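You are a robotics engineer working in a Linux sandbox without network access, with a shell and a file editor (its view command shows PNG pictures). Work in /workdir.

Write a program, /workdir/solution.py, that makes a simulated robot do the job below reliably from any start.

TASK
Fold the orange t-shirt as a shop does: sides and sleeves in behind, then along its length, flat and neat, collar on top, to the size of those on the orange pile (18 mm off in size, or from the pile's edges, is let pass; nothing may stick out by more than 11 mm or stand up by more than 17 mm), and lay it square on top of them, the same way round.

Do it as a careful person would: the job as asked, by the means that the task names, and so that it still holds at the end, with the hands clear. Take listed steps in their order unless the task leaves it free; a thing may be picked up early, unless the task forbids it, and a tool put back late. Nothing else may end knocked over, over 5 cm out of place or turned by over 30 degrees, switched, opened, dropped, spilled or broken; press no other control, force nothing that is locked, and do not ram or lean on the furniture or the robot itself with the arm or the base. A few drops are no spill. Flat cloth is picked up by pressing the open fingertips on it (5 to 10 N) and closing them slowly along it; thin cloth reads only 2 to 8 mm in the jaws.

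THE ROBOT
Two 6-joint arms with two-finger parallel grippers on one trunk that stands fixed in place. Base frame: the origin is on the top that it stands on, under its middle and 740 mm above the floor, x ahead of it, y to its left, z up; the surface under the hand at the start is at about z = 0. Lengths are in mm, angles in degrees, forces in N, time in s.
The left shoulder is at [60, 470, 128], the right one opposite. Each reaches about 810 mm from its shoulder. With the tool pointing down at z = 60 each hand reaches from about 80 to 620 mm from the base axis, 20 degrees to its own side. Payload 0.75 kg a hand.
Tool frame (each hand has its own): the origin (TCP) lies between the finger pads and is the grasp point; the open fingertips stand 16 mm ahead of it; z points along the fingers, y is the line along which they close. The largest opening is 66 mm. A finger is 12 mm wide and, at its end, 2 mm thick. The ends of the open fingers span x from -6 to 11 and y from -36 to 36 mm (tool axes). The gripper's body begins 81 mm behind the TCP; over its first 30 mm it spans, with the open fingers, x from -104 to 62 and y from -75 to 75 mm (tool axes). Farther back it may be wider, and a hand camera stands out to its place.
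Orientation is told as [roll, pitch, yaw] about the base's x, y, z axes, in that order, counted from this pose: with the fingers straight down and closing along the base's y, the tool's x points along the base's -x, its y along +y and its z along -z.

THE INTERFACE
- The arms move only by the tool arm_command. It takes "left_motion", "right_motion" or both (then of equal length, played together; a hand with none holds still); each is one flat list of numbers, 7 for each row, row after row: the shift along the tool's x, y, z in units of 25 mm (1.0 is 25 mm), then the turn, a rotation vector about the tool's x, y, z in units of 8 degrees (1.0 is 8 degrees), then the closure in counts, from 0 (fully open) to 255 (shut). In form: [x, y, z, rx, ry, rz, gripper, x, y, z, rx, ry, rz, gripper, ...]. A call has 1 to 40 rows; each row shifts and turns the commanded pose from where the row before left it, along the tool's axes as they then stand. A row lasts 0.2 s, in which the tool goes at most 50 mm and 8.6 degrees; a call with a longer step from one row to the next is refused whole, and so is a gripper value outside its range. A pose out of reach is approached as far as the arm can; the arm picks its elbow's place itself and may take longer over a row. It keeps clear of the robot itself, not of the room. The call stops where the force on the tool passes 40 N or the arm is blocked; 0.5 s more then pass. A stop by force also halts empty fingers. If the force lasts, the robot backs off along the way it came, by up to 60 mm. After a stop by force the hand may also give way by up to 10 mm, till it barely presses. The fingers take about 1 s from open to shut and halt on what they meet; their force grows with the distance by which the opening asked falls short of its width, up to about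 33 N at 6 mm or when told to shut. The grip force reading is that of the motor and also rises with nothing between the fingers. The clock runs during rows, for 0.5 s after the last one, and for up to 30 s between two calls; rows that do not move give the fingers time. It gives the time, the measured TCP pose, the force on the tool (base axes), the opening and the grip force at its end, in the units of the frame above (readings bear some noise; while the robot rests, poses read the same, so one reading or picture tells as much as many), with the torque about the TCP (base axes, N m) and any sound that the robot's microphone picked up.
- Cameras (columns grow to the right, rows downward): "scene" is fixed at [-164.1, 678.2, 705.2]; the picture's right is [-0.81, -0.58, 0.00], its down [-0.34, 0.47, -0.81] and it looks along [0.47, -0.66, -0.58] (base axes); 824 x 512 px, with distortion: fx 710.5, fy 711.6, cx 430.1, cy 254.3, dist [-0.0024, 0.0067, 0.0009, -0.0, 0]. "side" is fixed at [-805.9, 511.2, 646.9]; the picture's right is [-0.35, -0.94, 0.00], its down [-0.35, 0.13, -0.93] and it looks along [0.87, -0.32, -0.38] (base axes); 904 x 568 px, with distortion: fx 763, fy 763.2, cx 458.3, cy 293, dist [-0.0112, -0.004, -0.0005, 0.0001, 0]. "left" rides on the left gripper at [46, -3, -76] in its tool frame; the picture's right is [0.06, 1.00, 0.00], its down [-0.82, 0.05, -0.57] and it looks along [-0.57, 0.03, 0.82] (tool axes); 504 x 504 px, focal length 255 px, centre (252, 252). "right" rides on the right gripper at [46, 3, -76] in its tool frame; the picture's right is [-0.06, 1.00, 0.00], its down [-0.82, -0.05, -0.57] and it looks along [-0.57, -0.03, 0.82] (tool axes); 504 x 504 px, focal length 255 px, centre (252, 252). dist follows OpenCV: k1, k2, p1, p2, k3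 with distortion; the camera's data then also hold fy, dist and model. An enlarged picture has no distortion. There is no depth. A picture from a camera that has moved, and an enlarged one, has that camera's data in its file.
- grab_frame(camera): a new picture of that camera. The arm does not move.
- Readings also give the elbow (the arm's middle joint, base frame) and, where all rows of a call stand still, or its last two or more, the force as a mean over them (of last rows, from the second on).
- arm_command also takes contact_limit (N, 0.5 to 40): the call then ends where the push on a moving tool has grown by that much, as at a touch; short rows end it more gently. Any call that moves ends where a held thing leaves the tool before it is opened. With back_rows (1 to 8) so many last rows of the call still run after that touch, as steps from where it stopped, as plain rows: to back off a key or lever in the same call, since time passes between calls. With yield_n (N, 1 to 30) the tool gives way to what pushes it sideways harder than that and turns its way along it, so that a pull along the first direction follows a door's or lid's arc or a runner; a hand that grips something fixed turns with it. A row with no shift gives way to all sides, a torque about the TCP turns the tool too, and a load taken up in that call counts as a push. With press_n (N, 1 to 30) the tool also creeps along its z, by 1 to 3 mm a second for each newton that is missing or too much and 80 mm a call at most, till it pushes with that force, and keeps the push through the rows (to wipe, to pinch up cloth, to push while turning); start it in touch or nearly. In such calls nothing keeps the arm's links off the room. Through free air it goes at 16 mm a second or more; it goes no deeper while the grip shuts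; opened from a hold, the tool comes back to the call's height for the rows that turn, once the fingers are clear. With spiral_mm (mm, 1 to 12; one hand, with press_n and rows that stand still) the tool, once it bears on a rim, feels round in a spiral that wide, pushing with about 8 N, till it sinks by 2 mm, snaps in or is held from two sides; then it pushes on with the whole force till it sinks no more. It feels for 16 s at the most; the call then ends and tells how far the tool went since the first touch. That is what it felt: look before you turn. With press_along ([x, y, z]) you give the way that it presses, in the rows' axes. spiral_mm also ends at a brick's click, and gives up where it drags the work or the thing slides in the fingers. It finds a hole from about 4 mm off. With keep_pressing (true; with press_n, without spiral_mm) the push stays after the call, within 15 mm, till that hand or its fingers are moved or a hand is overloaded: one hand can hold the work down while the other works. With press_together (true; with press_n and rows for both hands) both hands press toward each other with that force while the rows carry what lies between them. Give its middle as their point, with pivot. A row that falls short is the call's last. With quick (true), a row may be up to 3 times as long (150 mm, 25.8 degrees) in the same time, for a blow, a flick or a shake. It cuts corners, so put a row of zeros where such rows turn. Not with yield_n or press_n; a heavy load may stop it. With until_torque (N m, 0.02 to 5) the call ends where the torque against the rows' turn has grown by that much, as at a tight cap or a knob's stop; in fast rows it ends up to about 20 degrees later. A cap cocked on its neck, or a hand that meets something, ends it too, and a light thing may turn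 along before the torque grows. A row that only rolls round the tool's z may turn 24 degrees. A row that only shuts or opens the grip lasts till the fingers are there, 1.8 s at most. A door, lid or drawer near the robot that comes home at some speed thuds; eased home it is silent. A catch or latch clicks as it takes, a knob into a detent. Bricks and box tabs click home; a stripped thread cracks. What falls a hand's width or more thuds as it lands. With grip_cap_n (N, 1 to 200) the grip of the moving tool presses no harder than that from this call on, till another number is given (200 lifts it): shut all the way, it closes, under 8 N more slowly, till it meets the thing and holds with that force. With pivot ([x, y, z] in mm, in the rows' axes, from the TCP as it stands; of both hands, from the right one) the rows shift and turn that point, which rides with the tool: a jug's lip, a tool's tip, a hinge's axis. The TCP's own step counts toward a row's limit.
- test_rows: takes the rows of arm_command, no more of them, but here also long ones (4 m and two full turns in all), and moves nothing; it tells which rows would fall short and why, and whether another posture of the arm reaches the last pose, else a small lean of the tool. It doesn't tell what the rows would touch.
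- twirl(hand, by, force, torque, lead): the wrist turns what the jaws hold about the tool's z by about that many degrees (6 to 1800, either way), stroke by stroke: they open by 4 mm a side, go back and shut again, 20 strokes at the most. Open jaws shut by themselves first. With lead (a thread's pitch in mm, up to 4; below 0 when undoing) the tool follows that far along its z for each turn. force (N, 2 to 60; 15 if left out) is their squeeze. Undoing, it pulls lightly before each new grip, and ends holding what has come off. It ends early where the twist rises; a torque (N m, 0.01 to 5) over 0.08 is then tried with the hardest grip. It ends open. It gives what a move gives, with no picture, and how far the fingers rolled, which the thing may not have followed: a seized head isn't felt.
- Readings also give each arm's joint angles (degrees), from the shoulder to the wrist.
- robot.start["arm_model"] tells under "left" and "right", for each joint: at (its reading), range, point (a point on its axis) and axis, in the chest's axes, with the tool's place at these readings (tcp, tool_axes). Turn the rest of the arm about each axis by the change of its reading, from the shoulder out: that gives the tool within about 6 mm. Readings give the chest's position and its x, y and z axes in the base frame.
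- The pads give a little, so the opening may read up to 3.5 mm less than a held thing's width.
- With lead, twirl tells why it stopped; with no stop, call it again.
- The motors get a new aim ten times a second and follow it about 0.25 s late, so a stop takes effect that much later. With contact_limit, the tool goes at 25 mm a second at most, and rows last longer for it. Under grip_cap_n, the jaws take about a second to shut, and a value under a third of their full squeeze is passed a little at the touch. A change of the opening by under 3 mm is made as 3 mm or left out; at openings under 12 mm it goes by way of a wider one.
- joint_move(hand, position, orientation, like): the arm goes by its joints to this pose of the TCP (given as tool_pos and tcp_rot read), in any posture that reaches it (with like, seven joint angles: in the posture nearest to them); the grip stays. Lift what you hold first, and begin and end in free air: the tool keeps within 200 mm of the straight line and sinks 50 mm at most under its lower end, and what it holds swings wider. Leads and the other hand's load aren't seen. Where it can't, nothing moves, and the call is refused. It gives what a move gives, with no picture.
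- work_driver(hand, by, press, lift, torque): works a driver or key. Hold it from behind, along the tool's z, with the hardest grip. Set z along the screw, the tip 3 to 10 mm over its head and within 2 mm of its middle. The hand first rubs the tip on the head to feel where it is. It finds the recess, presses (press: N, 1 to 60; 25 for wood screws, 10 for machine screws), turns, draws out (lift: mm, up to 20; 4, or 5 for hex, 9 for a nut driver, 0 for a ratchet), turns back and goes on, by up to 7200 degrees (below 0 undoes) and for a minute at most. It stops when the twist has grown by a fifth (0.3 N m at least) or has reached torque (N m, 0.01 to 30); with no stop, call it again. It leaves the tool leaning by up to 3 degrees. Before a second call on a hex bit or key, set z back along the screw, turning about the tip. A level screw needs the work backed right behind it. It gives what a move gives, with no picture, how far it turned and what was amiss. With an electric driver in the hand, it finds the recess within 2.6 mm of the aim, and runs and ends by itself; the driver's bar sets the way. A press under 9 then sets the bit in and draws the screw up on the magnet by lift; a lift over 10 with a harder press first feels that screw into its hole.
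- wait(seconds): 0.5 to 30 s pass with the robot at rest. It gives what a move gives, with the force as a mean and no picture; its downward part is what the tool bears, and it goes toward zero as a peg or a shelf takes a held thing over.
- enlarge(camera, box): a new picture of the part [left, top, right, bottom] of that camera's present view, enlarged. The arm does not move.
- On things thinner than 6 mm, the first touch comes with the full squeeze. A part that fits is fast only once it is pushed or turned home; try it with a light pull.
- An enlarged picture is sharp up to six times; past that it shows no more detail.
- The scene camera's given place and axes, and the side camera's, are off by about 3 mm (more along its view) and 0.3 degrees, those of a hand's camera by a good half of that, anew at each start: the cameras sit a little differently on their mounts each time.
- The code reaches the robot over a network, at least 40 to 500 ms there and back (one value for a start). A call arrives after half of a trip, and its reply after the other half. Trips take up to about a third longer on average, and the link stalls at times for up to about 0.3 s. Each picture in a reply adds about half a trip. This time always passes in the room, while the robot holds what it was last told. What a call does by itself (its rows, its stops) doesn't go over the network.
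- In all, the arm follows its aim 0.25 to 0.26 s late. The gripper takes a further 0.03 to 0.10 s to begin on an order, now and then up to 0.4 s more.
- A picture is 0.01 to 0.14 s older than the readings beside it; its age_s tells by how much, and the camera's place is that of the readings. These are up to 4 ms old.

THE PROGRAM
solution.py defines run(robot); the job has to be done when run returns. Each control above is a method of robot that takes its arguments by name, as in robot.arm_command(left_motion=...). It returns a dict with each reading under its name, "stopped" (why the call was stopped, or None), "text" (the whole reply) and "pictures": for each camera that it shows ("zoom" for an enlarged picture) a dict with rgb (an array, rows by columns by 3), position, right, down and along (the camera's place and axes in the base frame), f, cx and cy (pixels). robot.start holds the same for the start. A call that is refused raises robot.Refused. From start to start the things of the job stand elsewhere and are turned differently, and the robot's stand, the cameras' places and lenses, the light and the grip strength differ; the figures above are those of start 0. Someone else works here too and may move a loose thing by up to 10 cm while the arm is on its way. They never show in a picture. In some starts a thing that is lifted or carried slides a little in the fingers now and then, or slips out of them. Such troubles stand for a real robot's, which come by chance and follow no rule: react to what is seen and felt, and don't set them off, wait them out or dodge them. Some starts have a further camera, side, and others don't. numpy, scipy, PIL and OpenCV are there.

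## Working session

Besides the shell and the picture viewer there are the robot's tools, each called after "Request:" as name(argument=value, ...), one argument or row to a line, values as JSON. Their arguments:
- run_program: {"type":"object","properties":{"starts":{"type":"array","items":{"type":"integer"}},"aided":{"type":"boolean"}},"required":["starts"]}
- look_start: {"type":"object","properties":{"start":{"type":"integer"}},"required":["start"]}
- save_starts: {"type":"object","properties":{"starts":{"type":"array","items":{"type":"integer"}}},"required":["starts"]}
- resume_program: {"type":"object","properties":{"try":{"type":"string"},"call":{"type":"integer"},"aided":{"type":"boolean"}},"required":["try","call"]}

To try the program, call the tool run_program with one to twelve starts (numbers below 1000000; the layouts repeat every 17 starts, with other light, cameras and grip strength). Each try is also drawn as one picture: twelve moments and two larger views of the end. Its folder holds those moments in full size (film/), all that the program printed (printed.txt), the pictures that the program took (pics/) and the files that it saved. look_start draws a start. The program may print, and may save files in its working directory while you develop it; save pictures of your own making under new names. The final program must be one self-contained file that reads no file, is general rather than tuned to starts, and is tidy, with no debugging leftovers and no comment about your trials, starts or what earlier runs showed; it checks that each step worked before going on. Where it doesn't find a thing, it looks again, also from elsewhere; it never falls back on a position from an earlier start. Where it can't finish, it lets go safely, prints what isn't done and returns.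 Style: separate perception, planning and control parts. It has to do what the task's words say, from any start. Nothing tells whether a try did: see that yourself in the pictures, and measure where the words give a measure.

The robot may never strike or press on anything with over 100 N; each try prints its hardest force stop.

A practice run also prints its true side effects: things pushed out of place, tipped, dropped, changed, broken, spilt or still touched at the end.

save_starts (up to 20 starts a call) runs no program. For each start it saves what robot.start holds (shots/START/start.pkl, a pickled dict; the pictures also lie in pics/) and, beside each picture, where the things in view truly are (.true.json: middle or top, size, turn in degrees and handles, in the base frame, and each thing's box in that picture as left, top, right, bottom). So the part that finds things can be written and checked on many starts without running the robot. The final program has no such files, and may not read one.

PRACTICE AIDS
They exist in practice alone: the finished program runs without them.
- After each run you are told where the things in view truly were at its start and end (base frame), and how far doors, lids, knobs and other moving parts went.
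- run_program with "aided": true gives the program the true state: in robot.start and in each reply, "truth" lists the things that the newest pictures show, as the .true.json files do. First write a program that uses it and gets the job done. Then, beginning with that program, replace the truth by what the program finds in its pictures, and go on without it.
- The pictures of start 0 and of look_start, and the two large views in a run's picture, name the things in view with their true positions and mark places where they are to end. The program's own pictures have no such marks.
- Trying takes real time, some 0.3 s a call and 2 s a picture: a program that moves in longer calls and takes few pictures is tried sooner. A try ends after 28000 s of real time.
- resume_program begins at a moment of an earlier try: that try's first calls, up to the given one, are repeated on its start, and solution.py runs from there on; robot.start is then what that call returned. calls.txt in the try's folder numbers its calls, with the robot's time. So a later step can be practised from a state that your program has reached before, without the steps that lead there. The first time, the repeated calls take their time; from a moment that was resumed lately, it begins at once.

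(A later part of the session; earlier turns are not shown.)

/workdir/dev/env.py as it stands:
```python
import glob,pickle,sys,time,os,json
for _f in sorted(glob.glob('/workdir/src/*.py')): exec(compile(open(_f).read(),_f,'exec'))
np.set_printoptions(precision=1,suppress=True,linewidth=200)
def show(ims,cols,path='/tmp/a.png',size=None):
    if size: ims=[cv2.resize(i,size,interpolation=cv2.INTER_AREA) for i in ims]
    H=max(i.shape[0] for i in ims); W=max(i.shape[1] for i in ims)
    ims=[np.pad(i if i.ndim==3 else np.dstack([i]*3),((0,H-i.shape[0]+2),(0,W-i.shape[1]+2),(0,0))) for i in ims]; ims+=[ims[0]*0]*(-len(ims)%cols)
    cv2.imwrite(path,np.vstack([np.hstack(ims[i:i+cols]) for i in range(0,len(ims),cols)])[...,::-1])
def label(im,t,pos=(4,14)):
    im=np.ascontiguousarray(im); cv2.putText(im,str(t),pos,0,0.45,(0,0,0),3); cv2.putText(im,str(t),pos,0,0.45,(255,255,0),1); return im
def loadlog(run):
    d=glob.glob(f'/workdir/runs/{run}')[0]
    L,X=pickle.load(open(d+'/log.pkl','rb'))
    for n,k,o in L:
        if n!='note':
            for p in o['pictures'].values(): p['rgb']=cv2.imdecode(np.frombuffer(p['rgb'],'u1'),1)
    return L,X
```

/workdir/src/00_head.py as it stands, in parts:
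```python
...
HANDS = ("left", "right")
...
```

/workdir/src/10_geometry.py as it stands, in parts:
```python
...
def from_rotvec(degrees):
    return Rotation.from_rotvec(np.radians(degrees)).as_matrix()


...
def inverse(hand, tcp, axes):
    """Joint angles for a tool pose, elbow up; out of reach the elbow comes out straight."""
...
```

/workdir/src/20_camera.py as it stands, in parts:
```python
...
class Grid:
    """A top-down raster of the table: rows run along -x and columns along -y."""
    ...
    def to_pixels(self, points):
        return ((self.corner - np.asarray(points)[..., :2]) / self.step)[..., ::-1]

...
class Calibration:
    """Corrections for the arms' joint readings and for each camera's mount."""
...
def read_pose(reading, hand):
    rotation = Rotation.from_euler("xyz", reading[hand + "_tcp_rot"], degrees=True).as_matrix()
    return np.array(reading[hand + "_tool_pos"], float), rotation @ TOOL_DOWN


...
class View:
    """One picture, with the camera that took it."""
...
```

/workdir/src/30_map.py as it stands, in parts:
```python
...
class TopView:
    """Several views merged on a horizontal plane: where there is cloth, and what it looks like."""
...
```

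```bash
cd /workdir; grep -v grab runs/005_start7/trace.txt | cut -c1-190; for s in 10 9 15 0 13; do echo == $s; grep -E '^#|STOP|reach' runs/005_start$s/trace.txt | grep -v -E 'calib|truth' | cut -c1-220; done
```

```text
1 arm_command rows=6 t=2.1 real=2 {'quick': True} l:[254.6, 232.8, 312.8] F[6.2, -4.9, 2.4] g65.9 r:[136.8, -123.4, 316.5] F[3.1, 8.8, 4.7] g65.9
4 arm_command rows=9 t=4.7 real=2 {'quick': True} l:[194.0, 132.4, 203.4] F[3.7, -7.4, 2.9] g65.9 r:[271.2, -264.6, 557.3] F[-0.1, 0.6, -5.1] g65.9
7 arm_command rows=8 t=7.1 real=2 {'quick': True} l:[287.3, 412.7, 252.1] F[1.4, -0.1, 2.5] g65.9 r:[153.5, -129.6, 348.8] F[1.6, 4.2, 1.8] g65.9
10 arm_command rows=15 t=10.7 real=3 {'quick': True} l:[186.3, 306.1, 345.1] F[0.8, -0.9, -5.1] g65.9 r:[452.6, -137.4, 274.0] F[-14.1, -5.3, -5.5] g65.9 ["left hand out of reach, approached
# calib 0.9 [[-0.3, -0.0, -0.0, -0.9, -0.9, 0.5], [0.3, 0.2, -0.2, -1.3, -0.0, 0.5]]
# press 40
# truth [[267.0, 61.0, 2.0], [195.0, 101.0, 4.0], [188.0, 158.0, 1.0], [254.0, -10.0, 1.0], [86.0, 83.0, 9.0]] 0.2 88.0
14 arm_command rows=7 t=14.2 real=2 {'quick': True} l:[250.5, 8.6, 118.4] F[-3.2, 9.9, -1.2] g40.0
15 arm_command rows=6 t=16.0 real=12 {} l:[252.8, 1.5, 29.6] F[0.3, -1.3, 3.2] g40.0
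16 arm_command rows=3 t=17.1 real=25 {'press_n': 6} l:[253.1, 0.9, 21.7] F[0.3, -2.8, 5.4] g40.0
17 arm_command rows=5 t=24.7 real=110 {'press_n': 6} l:[251.5, -1.3, 20.1] F[1.6, -4.9, 9.5] g7.6
# pinched left [246.4, -0.7] [248.1, -6.8, 4.5] 7.6
18 arm_command rows=17 t=29.0 real=63 {} l:[280.5, 71.0, 643.0] F[-1.4, 4.9, -8.1] g6.7
# truth [[293.0, -17.0, 361.0], [338.0, 111.0, 183.0], [318.0, 58.0, 181.0], [311.0, 38.0, 647.0], [245.0, 19.0, 398.0]] 0.1 673.0
21 arm_command rows=14 t=32.9 real=33 {} l:[302.6, 298.1, 310.9] F[6.5, -4.7, 5.7] g6.7
# truth [[275.0, 209.0, 27.0], [357.0, 138.0, 1.0], [312.0, 104.0, 1.0], [327.0, 282.0, 270.0], [215.0, 265.0, 64.0]] 0.2 323.0
23 arm_command rows=6 t=34.8 real=17 {'quick': True} r:[245.7, -119.6, 393.7] F[5.4, 6.7, 7.6] g65.9
25 arm_command rows=11 t=37.6 real=24 {'quick': True} r:[307.3, 109.4, 61.8] F[-5.1, -10.8, 0.5] g40.0
26 arm_command rows=3 t=38.9 real=11 {} r:[310.3, 113.6, 26.6] F[1.2, 3.6, 3.3] g40.0
27 arm_command rows=3 t=40.1 real=11 {'press_n': 6} r:[310.8, 115.0, 24.7] F[-6.0, -12.0, 7.4] g39.9
28 arm_command rows=5 t=42.6 real=22 {'press_n': 6} r:[315.8, 117.4, 24.9] F[-3.0, -9.1, 8.6] g4.1
# pinched right [311.3, 118.0] [315.7, 123.8, 7.8] 4.1
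# span 333.2
# truth [[275.0, 209.0, 27.0], [357.0, 138.0, 1.0], [315.0, 108.0, 10.0], [326.0, 283.0, 269.0], [214.0, 268.0, 63.0]] 0.2 323.0
30 arm_command rows=14 t=46.4 real=40 {} l:[397.6, 134.3, 452.1] F[-6.6, 8.1, -10.9] g6.7 r:[394.1, -194.4, 447.4] F[-2.1, -1.4, -7.0] g4.1
# truth [[335.0, -106.0, 329.0], [471.0, -217.0, 227.0], [399.0, -205.0, 438.0], [433.0, 106.0, 432.0], [313.0, -40.0, 282.0]] 0.2 476.0
33 arm_command rows=16 t=50.7 real=45 {} l:[206.1, 131.4, 24.4] F[4.1, -6.0, 1.6] g6.9 r:[202.0, -201.5, 25.9] F[5.2, 6.7, 0.9] g3.9
34 arm_command rows=2 t=53.3 real=24 {} l:[206.3, 131.3, 24.4] F[0.1, -1.2, 1.4] g39.8 r:[202.1, -201.1, 26.0] F[1.5, 3.6, 0.5] g39.9
35 arm_command rows=3 t=54.5 real=9 {} l:[206.4, 137.4, 81.9] F[0.5, -0.9, -5.6] g39.8 r:[197.8, -205.0, 83.2] F[0.3, 0.0, -4.9] g39.9
36 arm_command rows=11 t=56.8 real=5 {'quick': True} l:[276.6, 158.1, 477.8] F[0.9, -0.1, -3.6] g65.7 r:[307.3, -117.3, 291.0] F[-4.5, -8.0, -5.8] g65.9 ["left hand out of reach, approached 
39 arm_command rows=8 t=59.4 real=3 {'quick': True} l:[359.0, 220.5, 395.7] F[5.1, -4.8, 6.8] g65.7 r:[504.2, -399.2, 490.7] F[7.1, 0.8, 4.9] g65.9
# truth [[251.0, -117.0, 5.0], [441.0, -210.0, 8.0], [208.0, -225.0, 19.0], [244.0, 118.0, 37.0], [211.0, -78.0, 2.0]] 0.3 54.0
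== 10
10 arm_command rows=15 t=12.6 real=3 {'quick': True} l:[181.8, 279.4, 335.6] F[-1.6, 4.0, -5.6] g65.9 r:[285.4, -240.3, 529.2] F[-2.1, -4.0, -11.1] g65.9 ["left hand out of reach, approached as far as the arm can: row 12
# pos 40
# pinched left [209.1, -23.0] [208.2, -28.2, 5.0] 8.1
# pinched right [296.5, 108.0] [307.0, 109.4, 5.3] 7.6
# span 334.2
34 arm_command rows=11 t=63.6 real=5 {'quick': True} l:[271.0, 158.8, 476.4] F[1.8, -0.1, -3.3] g65.9 r:[308.5, -126.4, 303.9] F[-3.9, -7.1, -5.0] g65.9 ["left hand out of reach, approached as far as the arm can: row 8 (
== 9
10 arm_command rows=8 t=12.0 real=2 {'quick': True} l:[169.5, 127.5, 555.6] F[-0.9, -0.9, -5.9] g65.9 r:[191.6, -137.2, 526.8] F[-0.6, -6.3, -11.8] g65.9 ["right hand out of reach, approached as far as the arm can: row 7
# pos 66
14 arm_command rows=10 t=16.1 real=3 {'quick': True} l:[322.6, -41.5, 177.8] F[-3.2, 4.8, -0.6] g65.9 ['left hand out of reach, approached as far as the arm can: row 9 (row 9: the arm is stretched; short by 23.0 mm and 6
# pinched left [330.5, -37.7] [317.2, -40.8, 47.5] 0.0
# pinched right [308.7, -191.0] [319.9, -180.3, 9.0] 8.9
# span 665.7
== 15
# press 66
# pinched left [264.5, 4.6] [264.7, 0.0, 2.4] 6.1
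# pinched right [277.5, 85.9] [281.2, 89.7, -1.8] 6.8
# span 328.5
== 0
# pos 30
14 arm_command rows=12 t=16.9 real=4 {'quick': True} l:[126.8, 209.4, 117.7] F[-0.2, 2.5, 2.2] g30.0 ["left hand out of reach, approached as far as the arm can: row 12 (row 12: the arm would meet the robot's body; short 
# pinched left [115.0, 192.6] [123.3, 194.1, 3.8] 6.9
# pinched right [235.0, 106.1] [237.9, 107.0, 2.4] 2.4
# span 348.4
== 13
4 arm_command rows=8 t=6.6 real=2 {'quick': True} l:[138.4, 174.9, 232.6] F[2.8, -5.0, 3.7] g66.1 r:[220.2, -161.2, 226.4] F[4.7, 3.3, 1.7] g66.1 ["left hand out of reach, approached as far as the arm can: row 7 (row 7: 
10 arm_command rows=6 t=14.5 real=3 {'quick': True} l:[152.0, 123.0, 507.9] F[-0.1, 5.7, -11.3] g66.1 r:[188.9, -126.0, 525.0] F[1.6, 3.9, 5.2] g66.1 ["left hand out of reach, approached as far as the arm can: row 5 (row
# press 30
# pinched left [209.7, 166.1] [216.1, 160.9, 6.1] 6.2
# pinched right [229.8, 98.2] [231.2, 108.9, 4.7] 5.0
# span 352.3
33 arm_command rows=16 t=70.6 real=32 {} l:[227.2, 215.4, 40.5] F[-3.4, 5.6, -0.2] g5.3 r:[254.1, -129.5, 52.3] F[0.3, -0.6, -5.2] g1.1 STOP stopped in row 16 (right hand): the force on the tool passed its limit at 40 N 
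```

```bash
cd /workdir; grep -h -o -E "(left|right) hand out of reach.*|STOP.*" runs/005_*/trace.txt | cut -c1-260 | sed 's/approached as far as the arm can//' ; for s in 15 0 13; do grep truth runs/005_start$s/trace.txt | tail -4; done
cat > dev/sheet.py <<'E'
exec(open('/workdir/dev/env.py').read())
def views_of(run):
    L,X=loadlog(run); c=Calibration(L[0][2]); 
    if 'cal' in X: c.values=X['cal']
    out=[]; n=0
    for name,k,o in L[1:]:
        if name=='note': continue
        n+=1
        if name in('grab_frame','enlarge'): out.append((n,View(k['camera'],list(o['pictures'].values())[0],c),o.get('truth')))
    return out,L,X
def crop(im,grid,lo,hi):
    a=grid.to_pixels(np.array(hi)).astype(int); b=grid.to_pixels(np.array(lo)).astype(int); return im[a[1]:b[1],a[0]:b[0]]
E
cat > /tmp/t.py <<'E'
exec(open('dev/sheet.py').read())
ims=[]
for s in (7,15,0,13):
    V,L,X=views_of(f'005_start{s}')
    g=Grid((50,-330),(680,370),1.4)
    T=TopView([v for n,v,t in V[-5:-1]],g); im=T.rgb.copy()
    t=[x for x in V[-1][2] if x['name']=='orange t-shirt'][0]
    for nme,p in zip(['H1','H2','S1','S2','N'],t['own_corners']+[t['neck']]):
        u=g.to_pixels(np.array(p)).astype(int); cv2.circle(im,tuple(u),3,(0,255,0),1); label(im,nme,tuple(u+4))
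    ims.append(label(im,s))
    side=[v for n,v,t in V if v.name=='side']
    ims+=[cv2.resize(x.rgb,(718,451)) for x in side[:2]]
show(ims,3)
E
python3 /tmp/t.py
```

```text
left hand out of reach, : row 12 (row 12: the arm would meet the robot's body; short by 11.0 mm and 7.0 degrees)"]
left hand out of reach, : row 12 (row 12: the arm would meet the robot's body; short by 9.0 mm and 11.0 degrees)"]
left hand out of reach, : row 8 (row 8: the arm would meet the robot's body; short by 16.0 mm and 3.0 degrees)"]
left hand out of reach, : row 7 (row 7: the arm would meet the robot's body; short by 10.0 mm and 4.0 degrees)"]
left hand out of reach, : row 5 (row 5: the arm would meet the robot's body; short by 7.0 mm and 2.0 degrees)", "right hand out of reach, approached as far as the arm can: row 5 (row 5: the arm would meet the robot's body; short
STOP stopped in row 16 (right hand): the force on the tool passed its limit at 40 N (the readings are from after the stop); the commanded pose is now the measured one ['stops so far: 1, the hardest at 40 N', 'stopped in row 16 (right hand): the force on the to
left hand out of reach, : row 14 (row 14: the arm would meet the robot's body; short by 12.0 mm and 6.0 degrees)"]
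left hand out of reach, : row 8 (row 8: the arm would meet the robot's body; short by 11.0 mm and 2.0 degrees)"]
right hand out of reach, : row 7 (row 7: the arm would meet the robot's body; short by 14.0 mm and 1.0 degrees)"]
left hand out of reach, : row 9 (row 9: the arm is stretched; short by 23.0 mm and 6.0 degrees)']
# truth [[275.0, 286.0, 2.0], [254.0, 147.0, 2.0], [276.0, 72.0, 1.0], [288.0, 302.0, 256.0], [331.0, 256.0, 42.0]] 0.2 291.0
# truth [[273.0, 287.0, 2.0], [255.0, 153.0, 2.0], [283.0, 79.0, 10.0], [287.0, 303.0, 255.0], [331.0, 257.0, 42.0]] 0.2 290.0
# truth [[375.0, 178.0, 174.0], [411.0, -140.0, 190.0], [398.0, -135.0, 442.0], [388.0, 207.0, 435.0], [421.0, 28.0, 309.0]] 0.2 472.0
# truth [[381.0, 181.0, 2.0], [423.0, -127.0, 2.0], [193.0, -133.0, 10.0], [196.0, 217.0, 1.0], [363.0, 37.0, 6.0]] 0.5 45.0
# truth [[283.0, 297.0, 2.0], [230.0, 93.0, 1.0], [264.0, 102.0, 1.0], [297.0, 303.0, 274.0], [332.0, 306.0, 66.0]] 0.2 308.0
# truth [[274.0, 298.0, 2.0], [224.0, 95.0, 1.0], [262.0, 104.0, 1.0], [296.0, 303.0, 274.0], [331.0, 306.0, 65.0]] 0.2 307.0
# truth [[377.0, -30.0, 254.0], [363.0, -150.0, 345.0], [414.0, -33.0, 82.0], [396.0, 216.0, 426.0], [412.0, 203.0, 222.0]] 0.2 461.0
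# truth [[314.0, -48.0, 1.0], [268.0, -137.0, 2.0], [564.0, -51.0, 6.0], [215.0, 236.0, 9.0], [437.0, 199.0, 2.0]] 0.7 36.0
# truth [[275.0, 334.0, 2.0], [225.0, 85.0, 1.0], [291.0, 102.0, 1.0], [257.0, 305.0, 274.0], [290.0, 273.0, 48.0]] 0.2 325.0
# truth [[274.0, 332.0, 2.0], [225.0, 90.0, 1.0], [291.0, 102.0, 1.0], [256.0, 305.0, 274.0], [289.0, 273.0, 47.0]] 0.2 325.0
# truth [[362.0, 28.0, 211.0], [402.0, -146.0, 358.0], [419.0, -41.0, 63.0], [361.0, 221.0, 404.0], [383.0, 199.0, 191.0]] 0.2 457.0
# truth [[388.0, 35.0, 2.0], [296.0, -158.0, 10.0], [562.0, -35.0, 1.0], [191.0, 266.0, 2.0], [454.0, 223.0, 2.0]] 0.6 49.0
```

View /tmp/a.png

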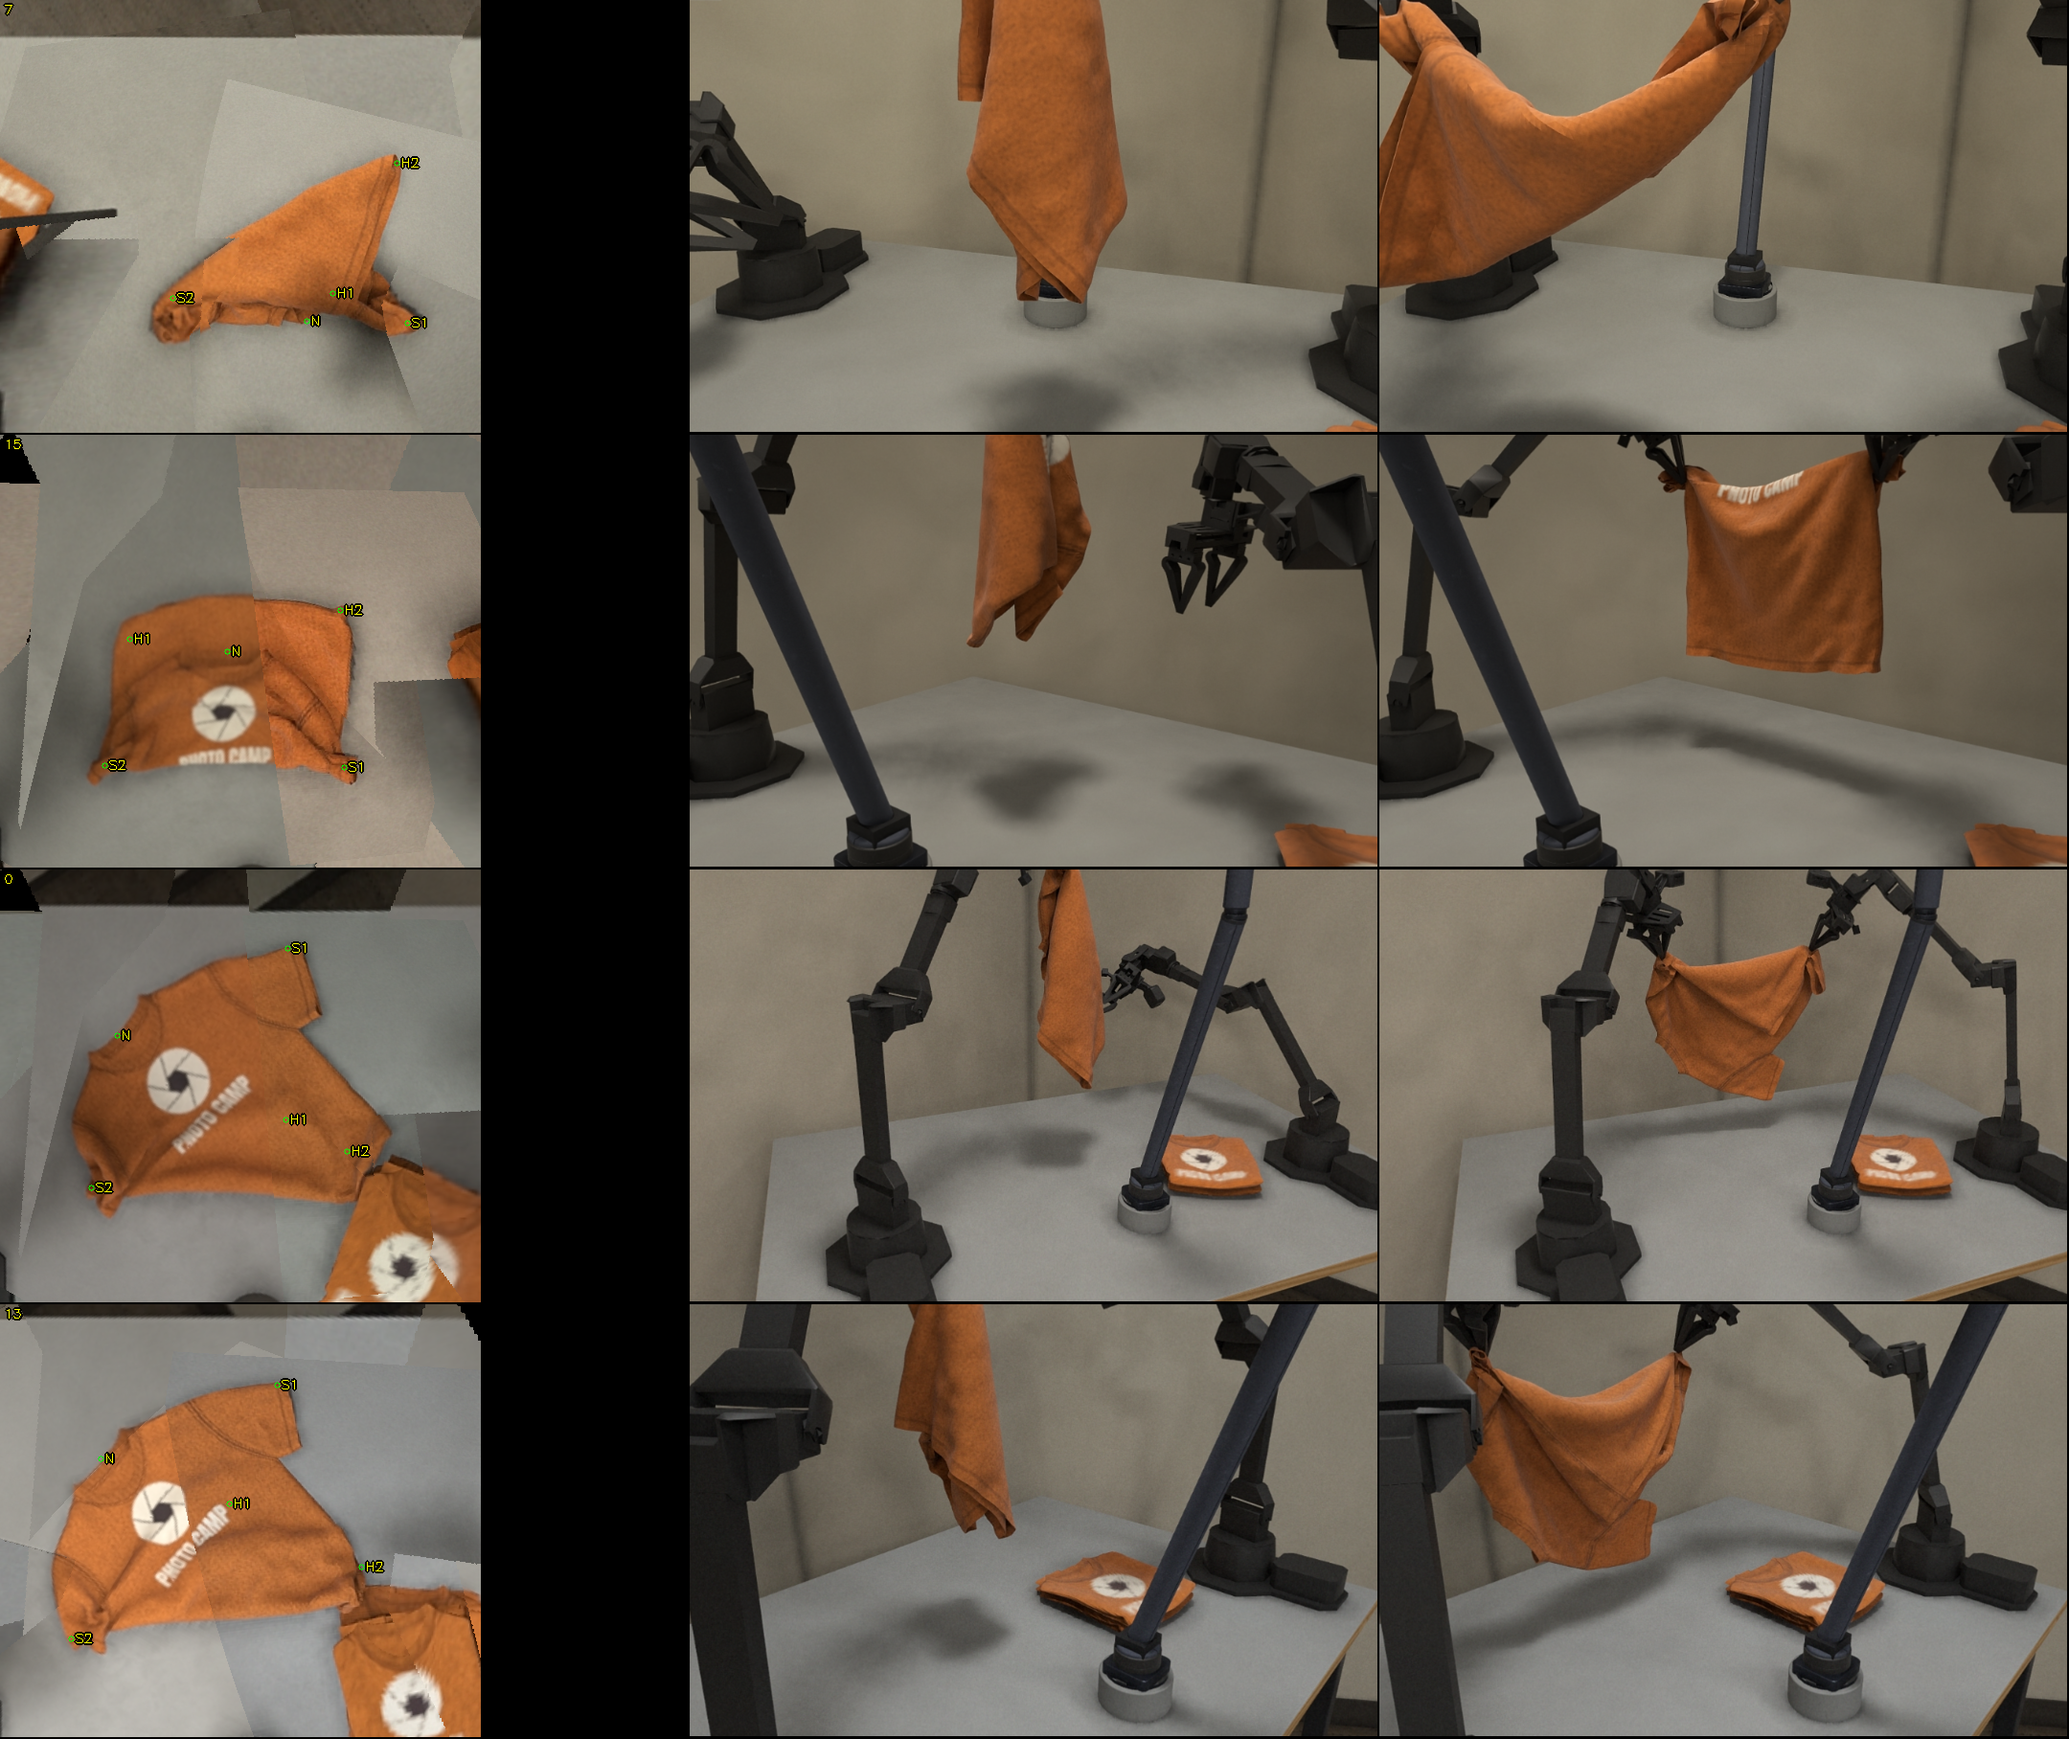

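```bash
cd /workdir; cat > /tmp/t.py <<'E'
exec(open('dev/sheet.py').read())
import re
D=[]
for s in (7,10,9,15,0,13):
    L,X=loadlog(f'005_start{s}'); aim={h:read_pose(L[0][2],h) for h in HANDS}; known={h:True for h in HANDS}
    for n,k,o in L[1:]:
        if n!='arm_command': continue
        for h in HANDS:
            if h+'_motion' not in k: continue
            p,A=aim[h]; Q=[inverse(h,p,A)]; PP=[]
            for r in np.array(k[h+'_motion']).reshape(-1,7):
                p=p+A@r[:3]*25; A=A@from_rotvec(r[3:6]*8); Q.append(inverse(h,p,A)); PP.append(p)
            m=re.search(h+r' hand out of reach.*?: row (\d+)',o['text'])
            pm,Am=read_pose(o,h); qm=inverse(h,pm,Am)
            if m: print(s,h,'FAIL',Q[int(m.group(1))],'got',qm,pm); known[h]=False; aim[h]=(pm,Am); continue
            if o['stopped'] or 'press_n' in k: known[h]=False; aim[h]=(pm,Am); continue
            aim[h]=(p,A)
            if known[h] and pm[2]>50 and np.abs(Q[-1]-Q[0]).max()>1:
                last=[np.array(Q)[-1,j]-next((q[j] for q in Q[::-1] if abs(q[j]-Q[-1][j])>0.8),Q[0][j]) for j in range(6)]
                D.append((qm-Q[-1],np.sign(last),pm-p,np.array(o[h+'_wrist_force']),Q[-1],s,h))
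E_,S,dp=[np.array([d[i] for d in D]) for i in range(3)]
np.set_printoptions(precision=2)
print(len(D),dp.mean(0),dp.std(0))
for j in range(6):
    M=np.column_stack([S[:,j],np.ones(len(S))]); x=np.linalg.lstsq(M,E_[:,j],rcond=None)[0]; print(j,x,(E_[:,j]-M@x).std().round(2),E_[:,j].std().round(2))
for d in D[:12]: print(d[5],d[6],d[0]*d[1],d[2],d[3])
E
python3 /tmp/t.py;  grep -E 'press_n|pinched' -B1 runs/005_start15/trace.txt runs/005_start0/trace.txt -h| cut -c1-130
```

```text
7 left FAIL [-79.6 -23.3  92.8  31.1 116.9  57. ] got [-76.6 -22.6  94.2  28.4 116.9  52.5] [186.3 306.1 345.1]
7 left FAIL [-77.2  -6.1  57.7  45.6  94.   96.5] got [-76.7  -4.7  60.1  44.2  93.5  93.4] [276.6 158.1 477.8]
10 left FAIL [-77.3 -23.4  94.6  25.7 110.9  33. ] got [-76.8 -23.8  95.5  23.3 108.5  21.4] [181.8 279.4 335.6]
10 left FAIL [-76.8  -6.4  57.4  43.6  95.   93.6] got [-76.7  -5.3  60.1  42.   93.8  89. ] [271.  158.8 476.4]
9 right FAIL [ 78.4  -1.3  37.2 -15.6 101.  159.7] got [ 76.4  -1.8  37.8 -14.8 102.4 158.4] [ 191.6 -137.2  526.8]
9 left FAIL [-62.1  57.   11.3  -1.4 107.7  27.5] got [-62.2  52.   16.3  -1.9 105.1  32.8] [322.6 -41.5 177.8]
0 left FAIL [-79.6 -10.1 123.4   2.8  68.6 -18.4] got [-76.7 -10.8 123.6   1.6  70.1 -22.2] [126.8 209.4 117.7]
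13 left FAIL [-79.7 -27.9 120.7   5.1  61.  -81.8] got [-76.6 -25.6 117.3   2.5  64.5 -80.4] [138.4 174.9 232.6]
13 left FAIL [ -75.7   -8.1   50.2    3.2   92.9 -159.8] got [ -76.6   -9.4   53.4    2.6   91.3 -158.8] [152.  123.  507.9]
13 right FAIL [ 77.2  -1.6  36.2 -14.2 101.4 159.7] got [ 76.4  -0.8  37.3 -13.1 101.2 158.7] [ 188.9 -126.   525. ]
58 [ 0.47  4.45 -5.75] [ 6.76 21.   17.92]
0 [ 0.56 -0.19] 1.51 1.61
1 [0.24 0.39] 3.67 3.68
2 [-2.   0.4] 6.78 7.07
3 [-0.21  0.69] 1.73 1.75
4 [-0.89 -0.86] 3.93 4.03
5 [-1.13  1.03] 4.09 4.24
7 left [ 0.32 -0.26  0.17 -0.17 -0.02 -0.8 ] [ 2.07  1.18 -2.48] [ 6.2 -4.9  2.4]
7 right [ 0.35 -0.74 -0.47 -0.88 -0.24 -0.21] [ 1.91  3.53 -3.47] [3.1 8.8 4.7]
7 left [-0.02 -0.56 -0.11  0.45  0.06  0.01] [ 1.89 -0.75 -2.78] [ 3.7 -7.4  2.9]
7 right [ 1.21  0.28 -1.05  0.99 -0.61 -0.4 ] [ 0.71 -3.25 -3.53] [-0.1  0.6 -5.1]
7 left [ 0.15 -0.14 -0.45  0.12  0.22  0.31] [1.26 1.08 1.69] [ 1.4 -0.1  2.5]
7 right [-0.17  0.21  0.38  0.09  0.06 -0.44] [ 0.74 -1.4  -1.52] [1.6 4.2 1.8]
7 right [ 0.29  0.13  0.17  0.34 -0.09 -0.64] [ 1.84 -1.25  0.49] [-14.1  -5.3  -5.5]
7 right [-0.32 -0.28  0.78 -0.32  0.93 -0.64] [ 3.23  2.57 -4.89] [5.4 6.7 7.6]
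7 right [ 0.1  -0.34 -0.27  0.35 -0.53 -0.65] [-1.27 -2.15  1.14] [ -5.1 -10.8   0.5]
10 left [-0.32 -0.68  0.66 -0.2   0.32  0.29] [ 0.89 -2.21 -1.48] [-2.1  1.7 -5.5]
10 right [ 0.13  0.04  0.17 -0.67 -0.16 -0.22] [ 1.11 -0.27 -1.37] [5.6 9.  4.7]
10 left [ 0.48 -0.43  0.28  0.07 -0.23  0.39] [ 0.7   2.25 -2.31] [6.2 3.2 2.6]
15 arm_command rows=6 t=16.3 real=11 {} l:[263.0, -2.1, 31.2] F[0.9, -2.2, 3.5] g66.0
16 arm_command rows=3 t=17.5 real=18 {'press_n': 6} l:[263.1, -2.4, 23.8] F[1.1, -1.3, 5.2] g66.0
17 arm_command rows=5 t=25.5 real=108 {'press_n': 6} l:[262.1, -3.9, 23.2] F[-0.3, -0.3, 9.2] g6.1
# pinched left [264.5, 4.6] [264.7, 0.0, 2.4] 6.1
--
26 arm_command rows=3 t=39.9 real=9 {} r:[285.5, 80.5, 27.4] F[0.9, 3.1, 2.9] g66.0
27 arm_command rows=3 t=41.2 real=12 {'press_n': 6} r:[285.4, 80.7, 16.2] F[-0.7, -0.2, 3.2] g66.0
28 arm_command rows=5 t=48.8 real=82 {'press_n': 6} r:[286.2, 83.6, 16.1] F[-2.9, -5.7, 8.8] g6.8
# pinched right [277.5, 85.9] [281.2, 89.7, -1.8] 6.8
--
16 arm_command rows=5 t=25.9 real=81 {} l:[124.6, 202.9, 19.0] F[-1.3, -0.7, 15.4] g6.9
# pinched left [115.0, 192.6] [123.3, 194.1, 3.8] 6.9
--
26 arm_command rows=5 t=44.1 real=25 {} r:[232.7, 100.3, 22.5] F[-2.3, -9.7, 3.0] g2.4
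# pinched right [235.0, 106.1] [237.9, 107.0, 2.4] 2.4
```

```bash
cd /workdir; ls; wc -l src/*.py dev/*.py; cat src/00_head.py src/10_geometry.py
```

```text
dev
pics
runs
shots
solution.py
src
start0
   23 src/00_head.py
  145 src/10_geometry.py
  205 src/20_camera.py
   53 src/30_map.py
  187 src/50_armplan.py
  108 src/70_rig.py
   69 dev/ba.py
   48 dev/common.py
   26 dev/e1.py
   30 dev/e2.py
   33 dev/e3.py
   17 dev/env.py
   34 dev/fake.py
   40 dev/fit1.py
   22 dev/kin.py
   45 dev/lib0.py
   26 dev/ortho.py
   31 dev/rec.py
   12 dev/sheet.py
 1154 total
"""Spread a crumpled t-shirt, fold it as a shop does and lay it square on the pile.

Lengths are in mm and angles in degrees, in the robot's base frame; the table is z = 0.
The parts are: geometry, perception, planning, control, and the job that ties them together.
"""
import itertools
from dataclasses import dataclass

import cv2
import numpy as np
from scipy import ndimage
from scipy.spatial import cKDTree
from scipy.spatial.transform import Rotation

HANDS = ("left", "right")
SIDE = {"left": 1.0, "right": -1.0}
OTHER = {"left": "right", "right": "left"}
UP = np.array([0.0, 0.0, 1.0])


class Trouble(Exception):
    """A step could not be done."""


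# =============================================================================
# Geometry
# =============================================================================

SHOULDER = {"left": np.array([60.0, 470.0, 128.0]), "right": np.array([60.0, -470.0, 128.0])}
UPPER_ARM, FOREARM, HAND_LENGTH, ARM_KINK = 305.9, 300.0, 200.0, 11.31
JOINT_LOW = np.array([-170.0, -98.0, 24.0, -165.0, 8.0, -168.0])
JOINT_HIGH = np.array([170.0, 66.0, 165.0, 165.0, 120.0, 168.0])
TIP = 16.0                                   # the fingertips stand this far ahead of the TCP
TOOL_DOWN = np.diag([-1.0, 1.0, -1.0])


def norm(v):
    return np.linalg.norm(v, axis=-1)


def unit(v):
    v = np.asarray(v, float)
    return v / np.maximum(norm(v), 1e-9)[..., None]


def heading(degrees):
    angle = np.radians(degrees)
    return np.stack([np.cos(angle), np.sin(angle)], -1)


def bearing(v):
    v = np.asarray(v, float)
    return np.degrees(np.arctan2(v[..., 1], v[..., 0]))


def wrap(degrees):
    return (degrees + 180.0) % 360.0 - 180.0


def left_of(v):
    return np.stack([-v[..., 1], v[..., 0]], -1)


def at_height(xy, z):
    xy = np.asarray(xy, float)
    return np.concatenate([xy[..., :2], np.broadcast_to(z, xy.shape[:-1])[..., None]], -1)


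def turn(axis, degrees):
    """Rotation matrices about the x (0), y (1) or z (2) axis."""
    angle = np.radians(np.asarray(degrees, float))
    i, j = (axis + 1) % 3, (axis + 2) % 3
    matrix = np.zeros(angle.shape + (3, 3))
    matrix[..., axis, axis] = 1.0
    matrix[..., i, i] = matrix[..., j, j] = np.cos(angle)
    matrix[..., j, i] = np.sin(angle)
    matrix[..., i, j] = -np.sin(angle)
    return matrix


def from_rotvec(degrees):
    return Rotation.from_rotvec(np.radians(degrees)).as_matrix()


def to_rotvec(matrix):
    return np.degrees(Rotation.from_matrix(matrix).as_rotvec())


def tool_axes(pointing, closing):
    """Tool axes (as columns) with the fingers along `pointing`, closing along `closing`."""
    z = unit(pointing)
    y = unit(closing - z * np.sum(z * closing, -1, keepdims=True))
    z = np.broadcast_to(z, y.shape)
    return np.stack([np.cross(y, z), y, z], -1)


def arm_points(hand, joints):
    """Elbow, wrist, TCP and tool axes for these joint angles."""
    q = np.moveaxis(np.asarray(joints, float), -1, 0)
    base = turn(2, q[0])
    elbow = SHOULDER[hand] + UPPER_ARM * (base @ turn(1, q[1] + ARM_KINK))[..., 2]
    forearm = base @ turn(1, q[1] + q[2])
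    wrist = elbow + FOREARM * forearm[..., 2]
    axes = forearm @ turn(2, q[3]) @ turn(1, q[4]) @ turn(2, q[5])
    return elbow, wrist, wrist + HAND_LENGTH * axes[..., 2], axes


def forward(hand, joints):
    return arm_points(hand, joints)[2:]


def inverse(hand, tcp, axes):
    """Joint angles for a tool pose, elbow up; out of reach the elbow comes out straight."""
    wrist = tcp - HAND_LENGTH * axes[..., 2] - SHOULDER[hand]
    reach = np.clip(norm(wrist), 20.0, UPPER_ARM + FOREARM)
    slope = np.degrees(np.arctan2(norm(wrist[..., :2]), wrist[..., 2]))

    def corner(near, far):
        cosine = (near ** 2 + reach ** 2 - far ** 2) / (2 * near * reach)
        return np.degrees(np.arccos(np.clip(cosine, -1, 1)))

    upper, lower = slope - corner(UPPER_ARM, FOREARM), slope + corner(FOREARM, UPPER_ARM)
    swing = bearing(wrist)
    m = np.swapaxes(turn(2, swing) @ turn(1, lower), -1, -2) @ axes
    return np.stack([swing, upper - ARM_KINK, lower - upper + ARM_KINK,
                     np.degrees(np.arctan2(m[..., 1, 2], m[..., 0, 2])),
                     np.degrees(np.arccos(np.clip(m[..., 2, 2], -1, 1))),
                     np.degrees(np.arctan2(m[..., 2, 1], -m[..., 2, 0]))], -1)


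def joint_slack(joints):
    """How far the tightest joint is from its end; negative where the pose can't be had."""
    return np.minimum(joints - JOINT_LOW, JOINT_HIGH - joints).min(-1)


def depth_inside(polygon, points):
    """Signed distance of points from the sides of a convex, anticlockwise polygon."""
    inward = left_of(unit(np.roll(polygon, -1, 0) - polygon))
    return (np.asarray(points)[..., :2] @ inward.T - np.sum(polygon * inward, -1)).min(-1)


def resample(line, count):
    """Evenly spaced points along a polyline."""
    line = np.asarray(line, float)
    run = np.r_[0.0, np.cumsum(norm(np.diff(line, axis=0)))]
    stops = np.linspace(0.0, run[-1], count)
    return np.column_stack([np.interp(stops, run, column) for column in line.T])


@dataclass
class Box:
    """A rectangle on the table; `ahead` is the unit vector along its length."""
    centre: np.ndarray
    ahead: np.ndarray
    length: float
    width: float

    def point(self, along, across):
        along, across = np.asarray(along, float), np.asarray(across, float)
        return self.centre + along[..., None] * self.ahead + across[..., None] * left_of(self.ahead)

    def local(self, points):
        return (np.asarray(points)[..., :2] - self.centre) @ np.array([self.ahead, left_of(self.ahead)]).T

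    def corners(self, margin=0.0):
        return self.point(np.array([1, -1, -1, 1]) * (self.length / 2 + margin),
                          np.array([1, 1, -1, -1]) * (self.width / 2 + margin))
```

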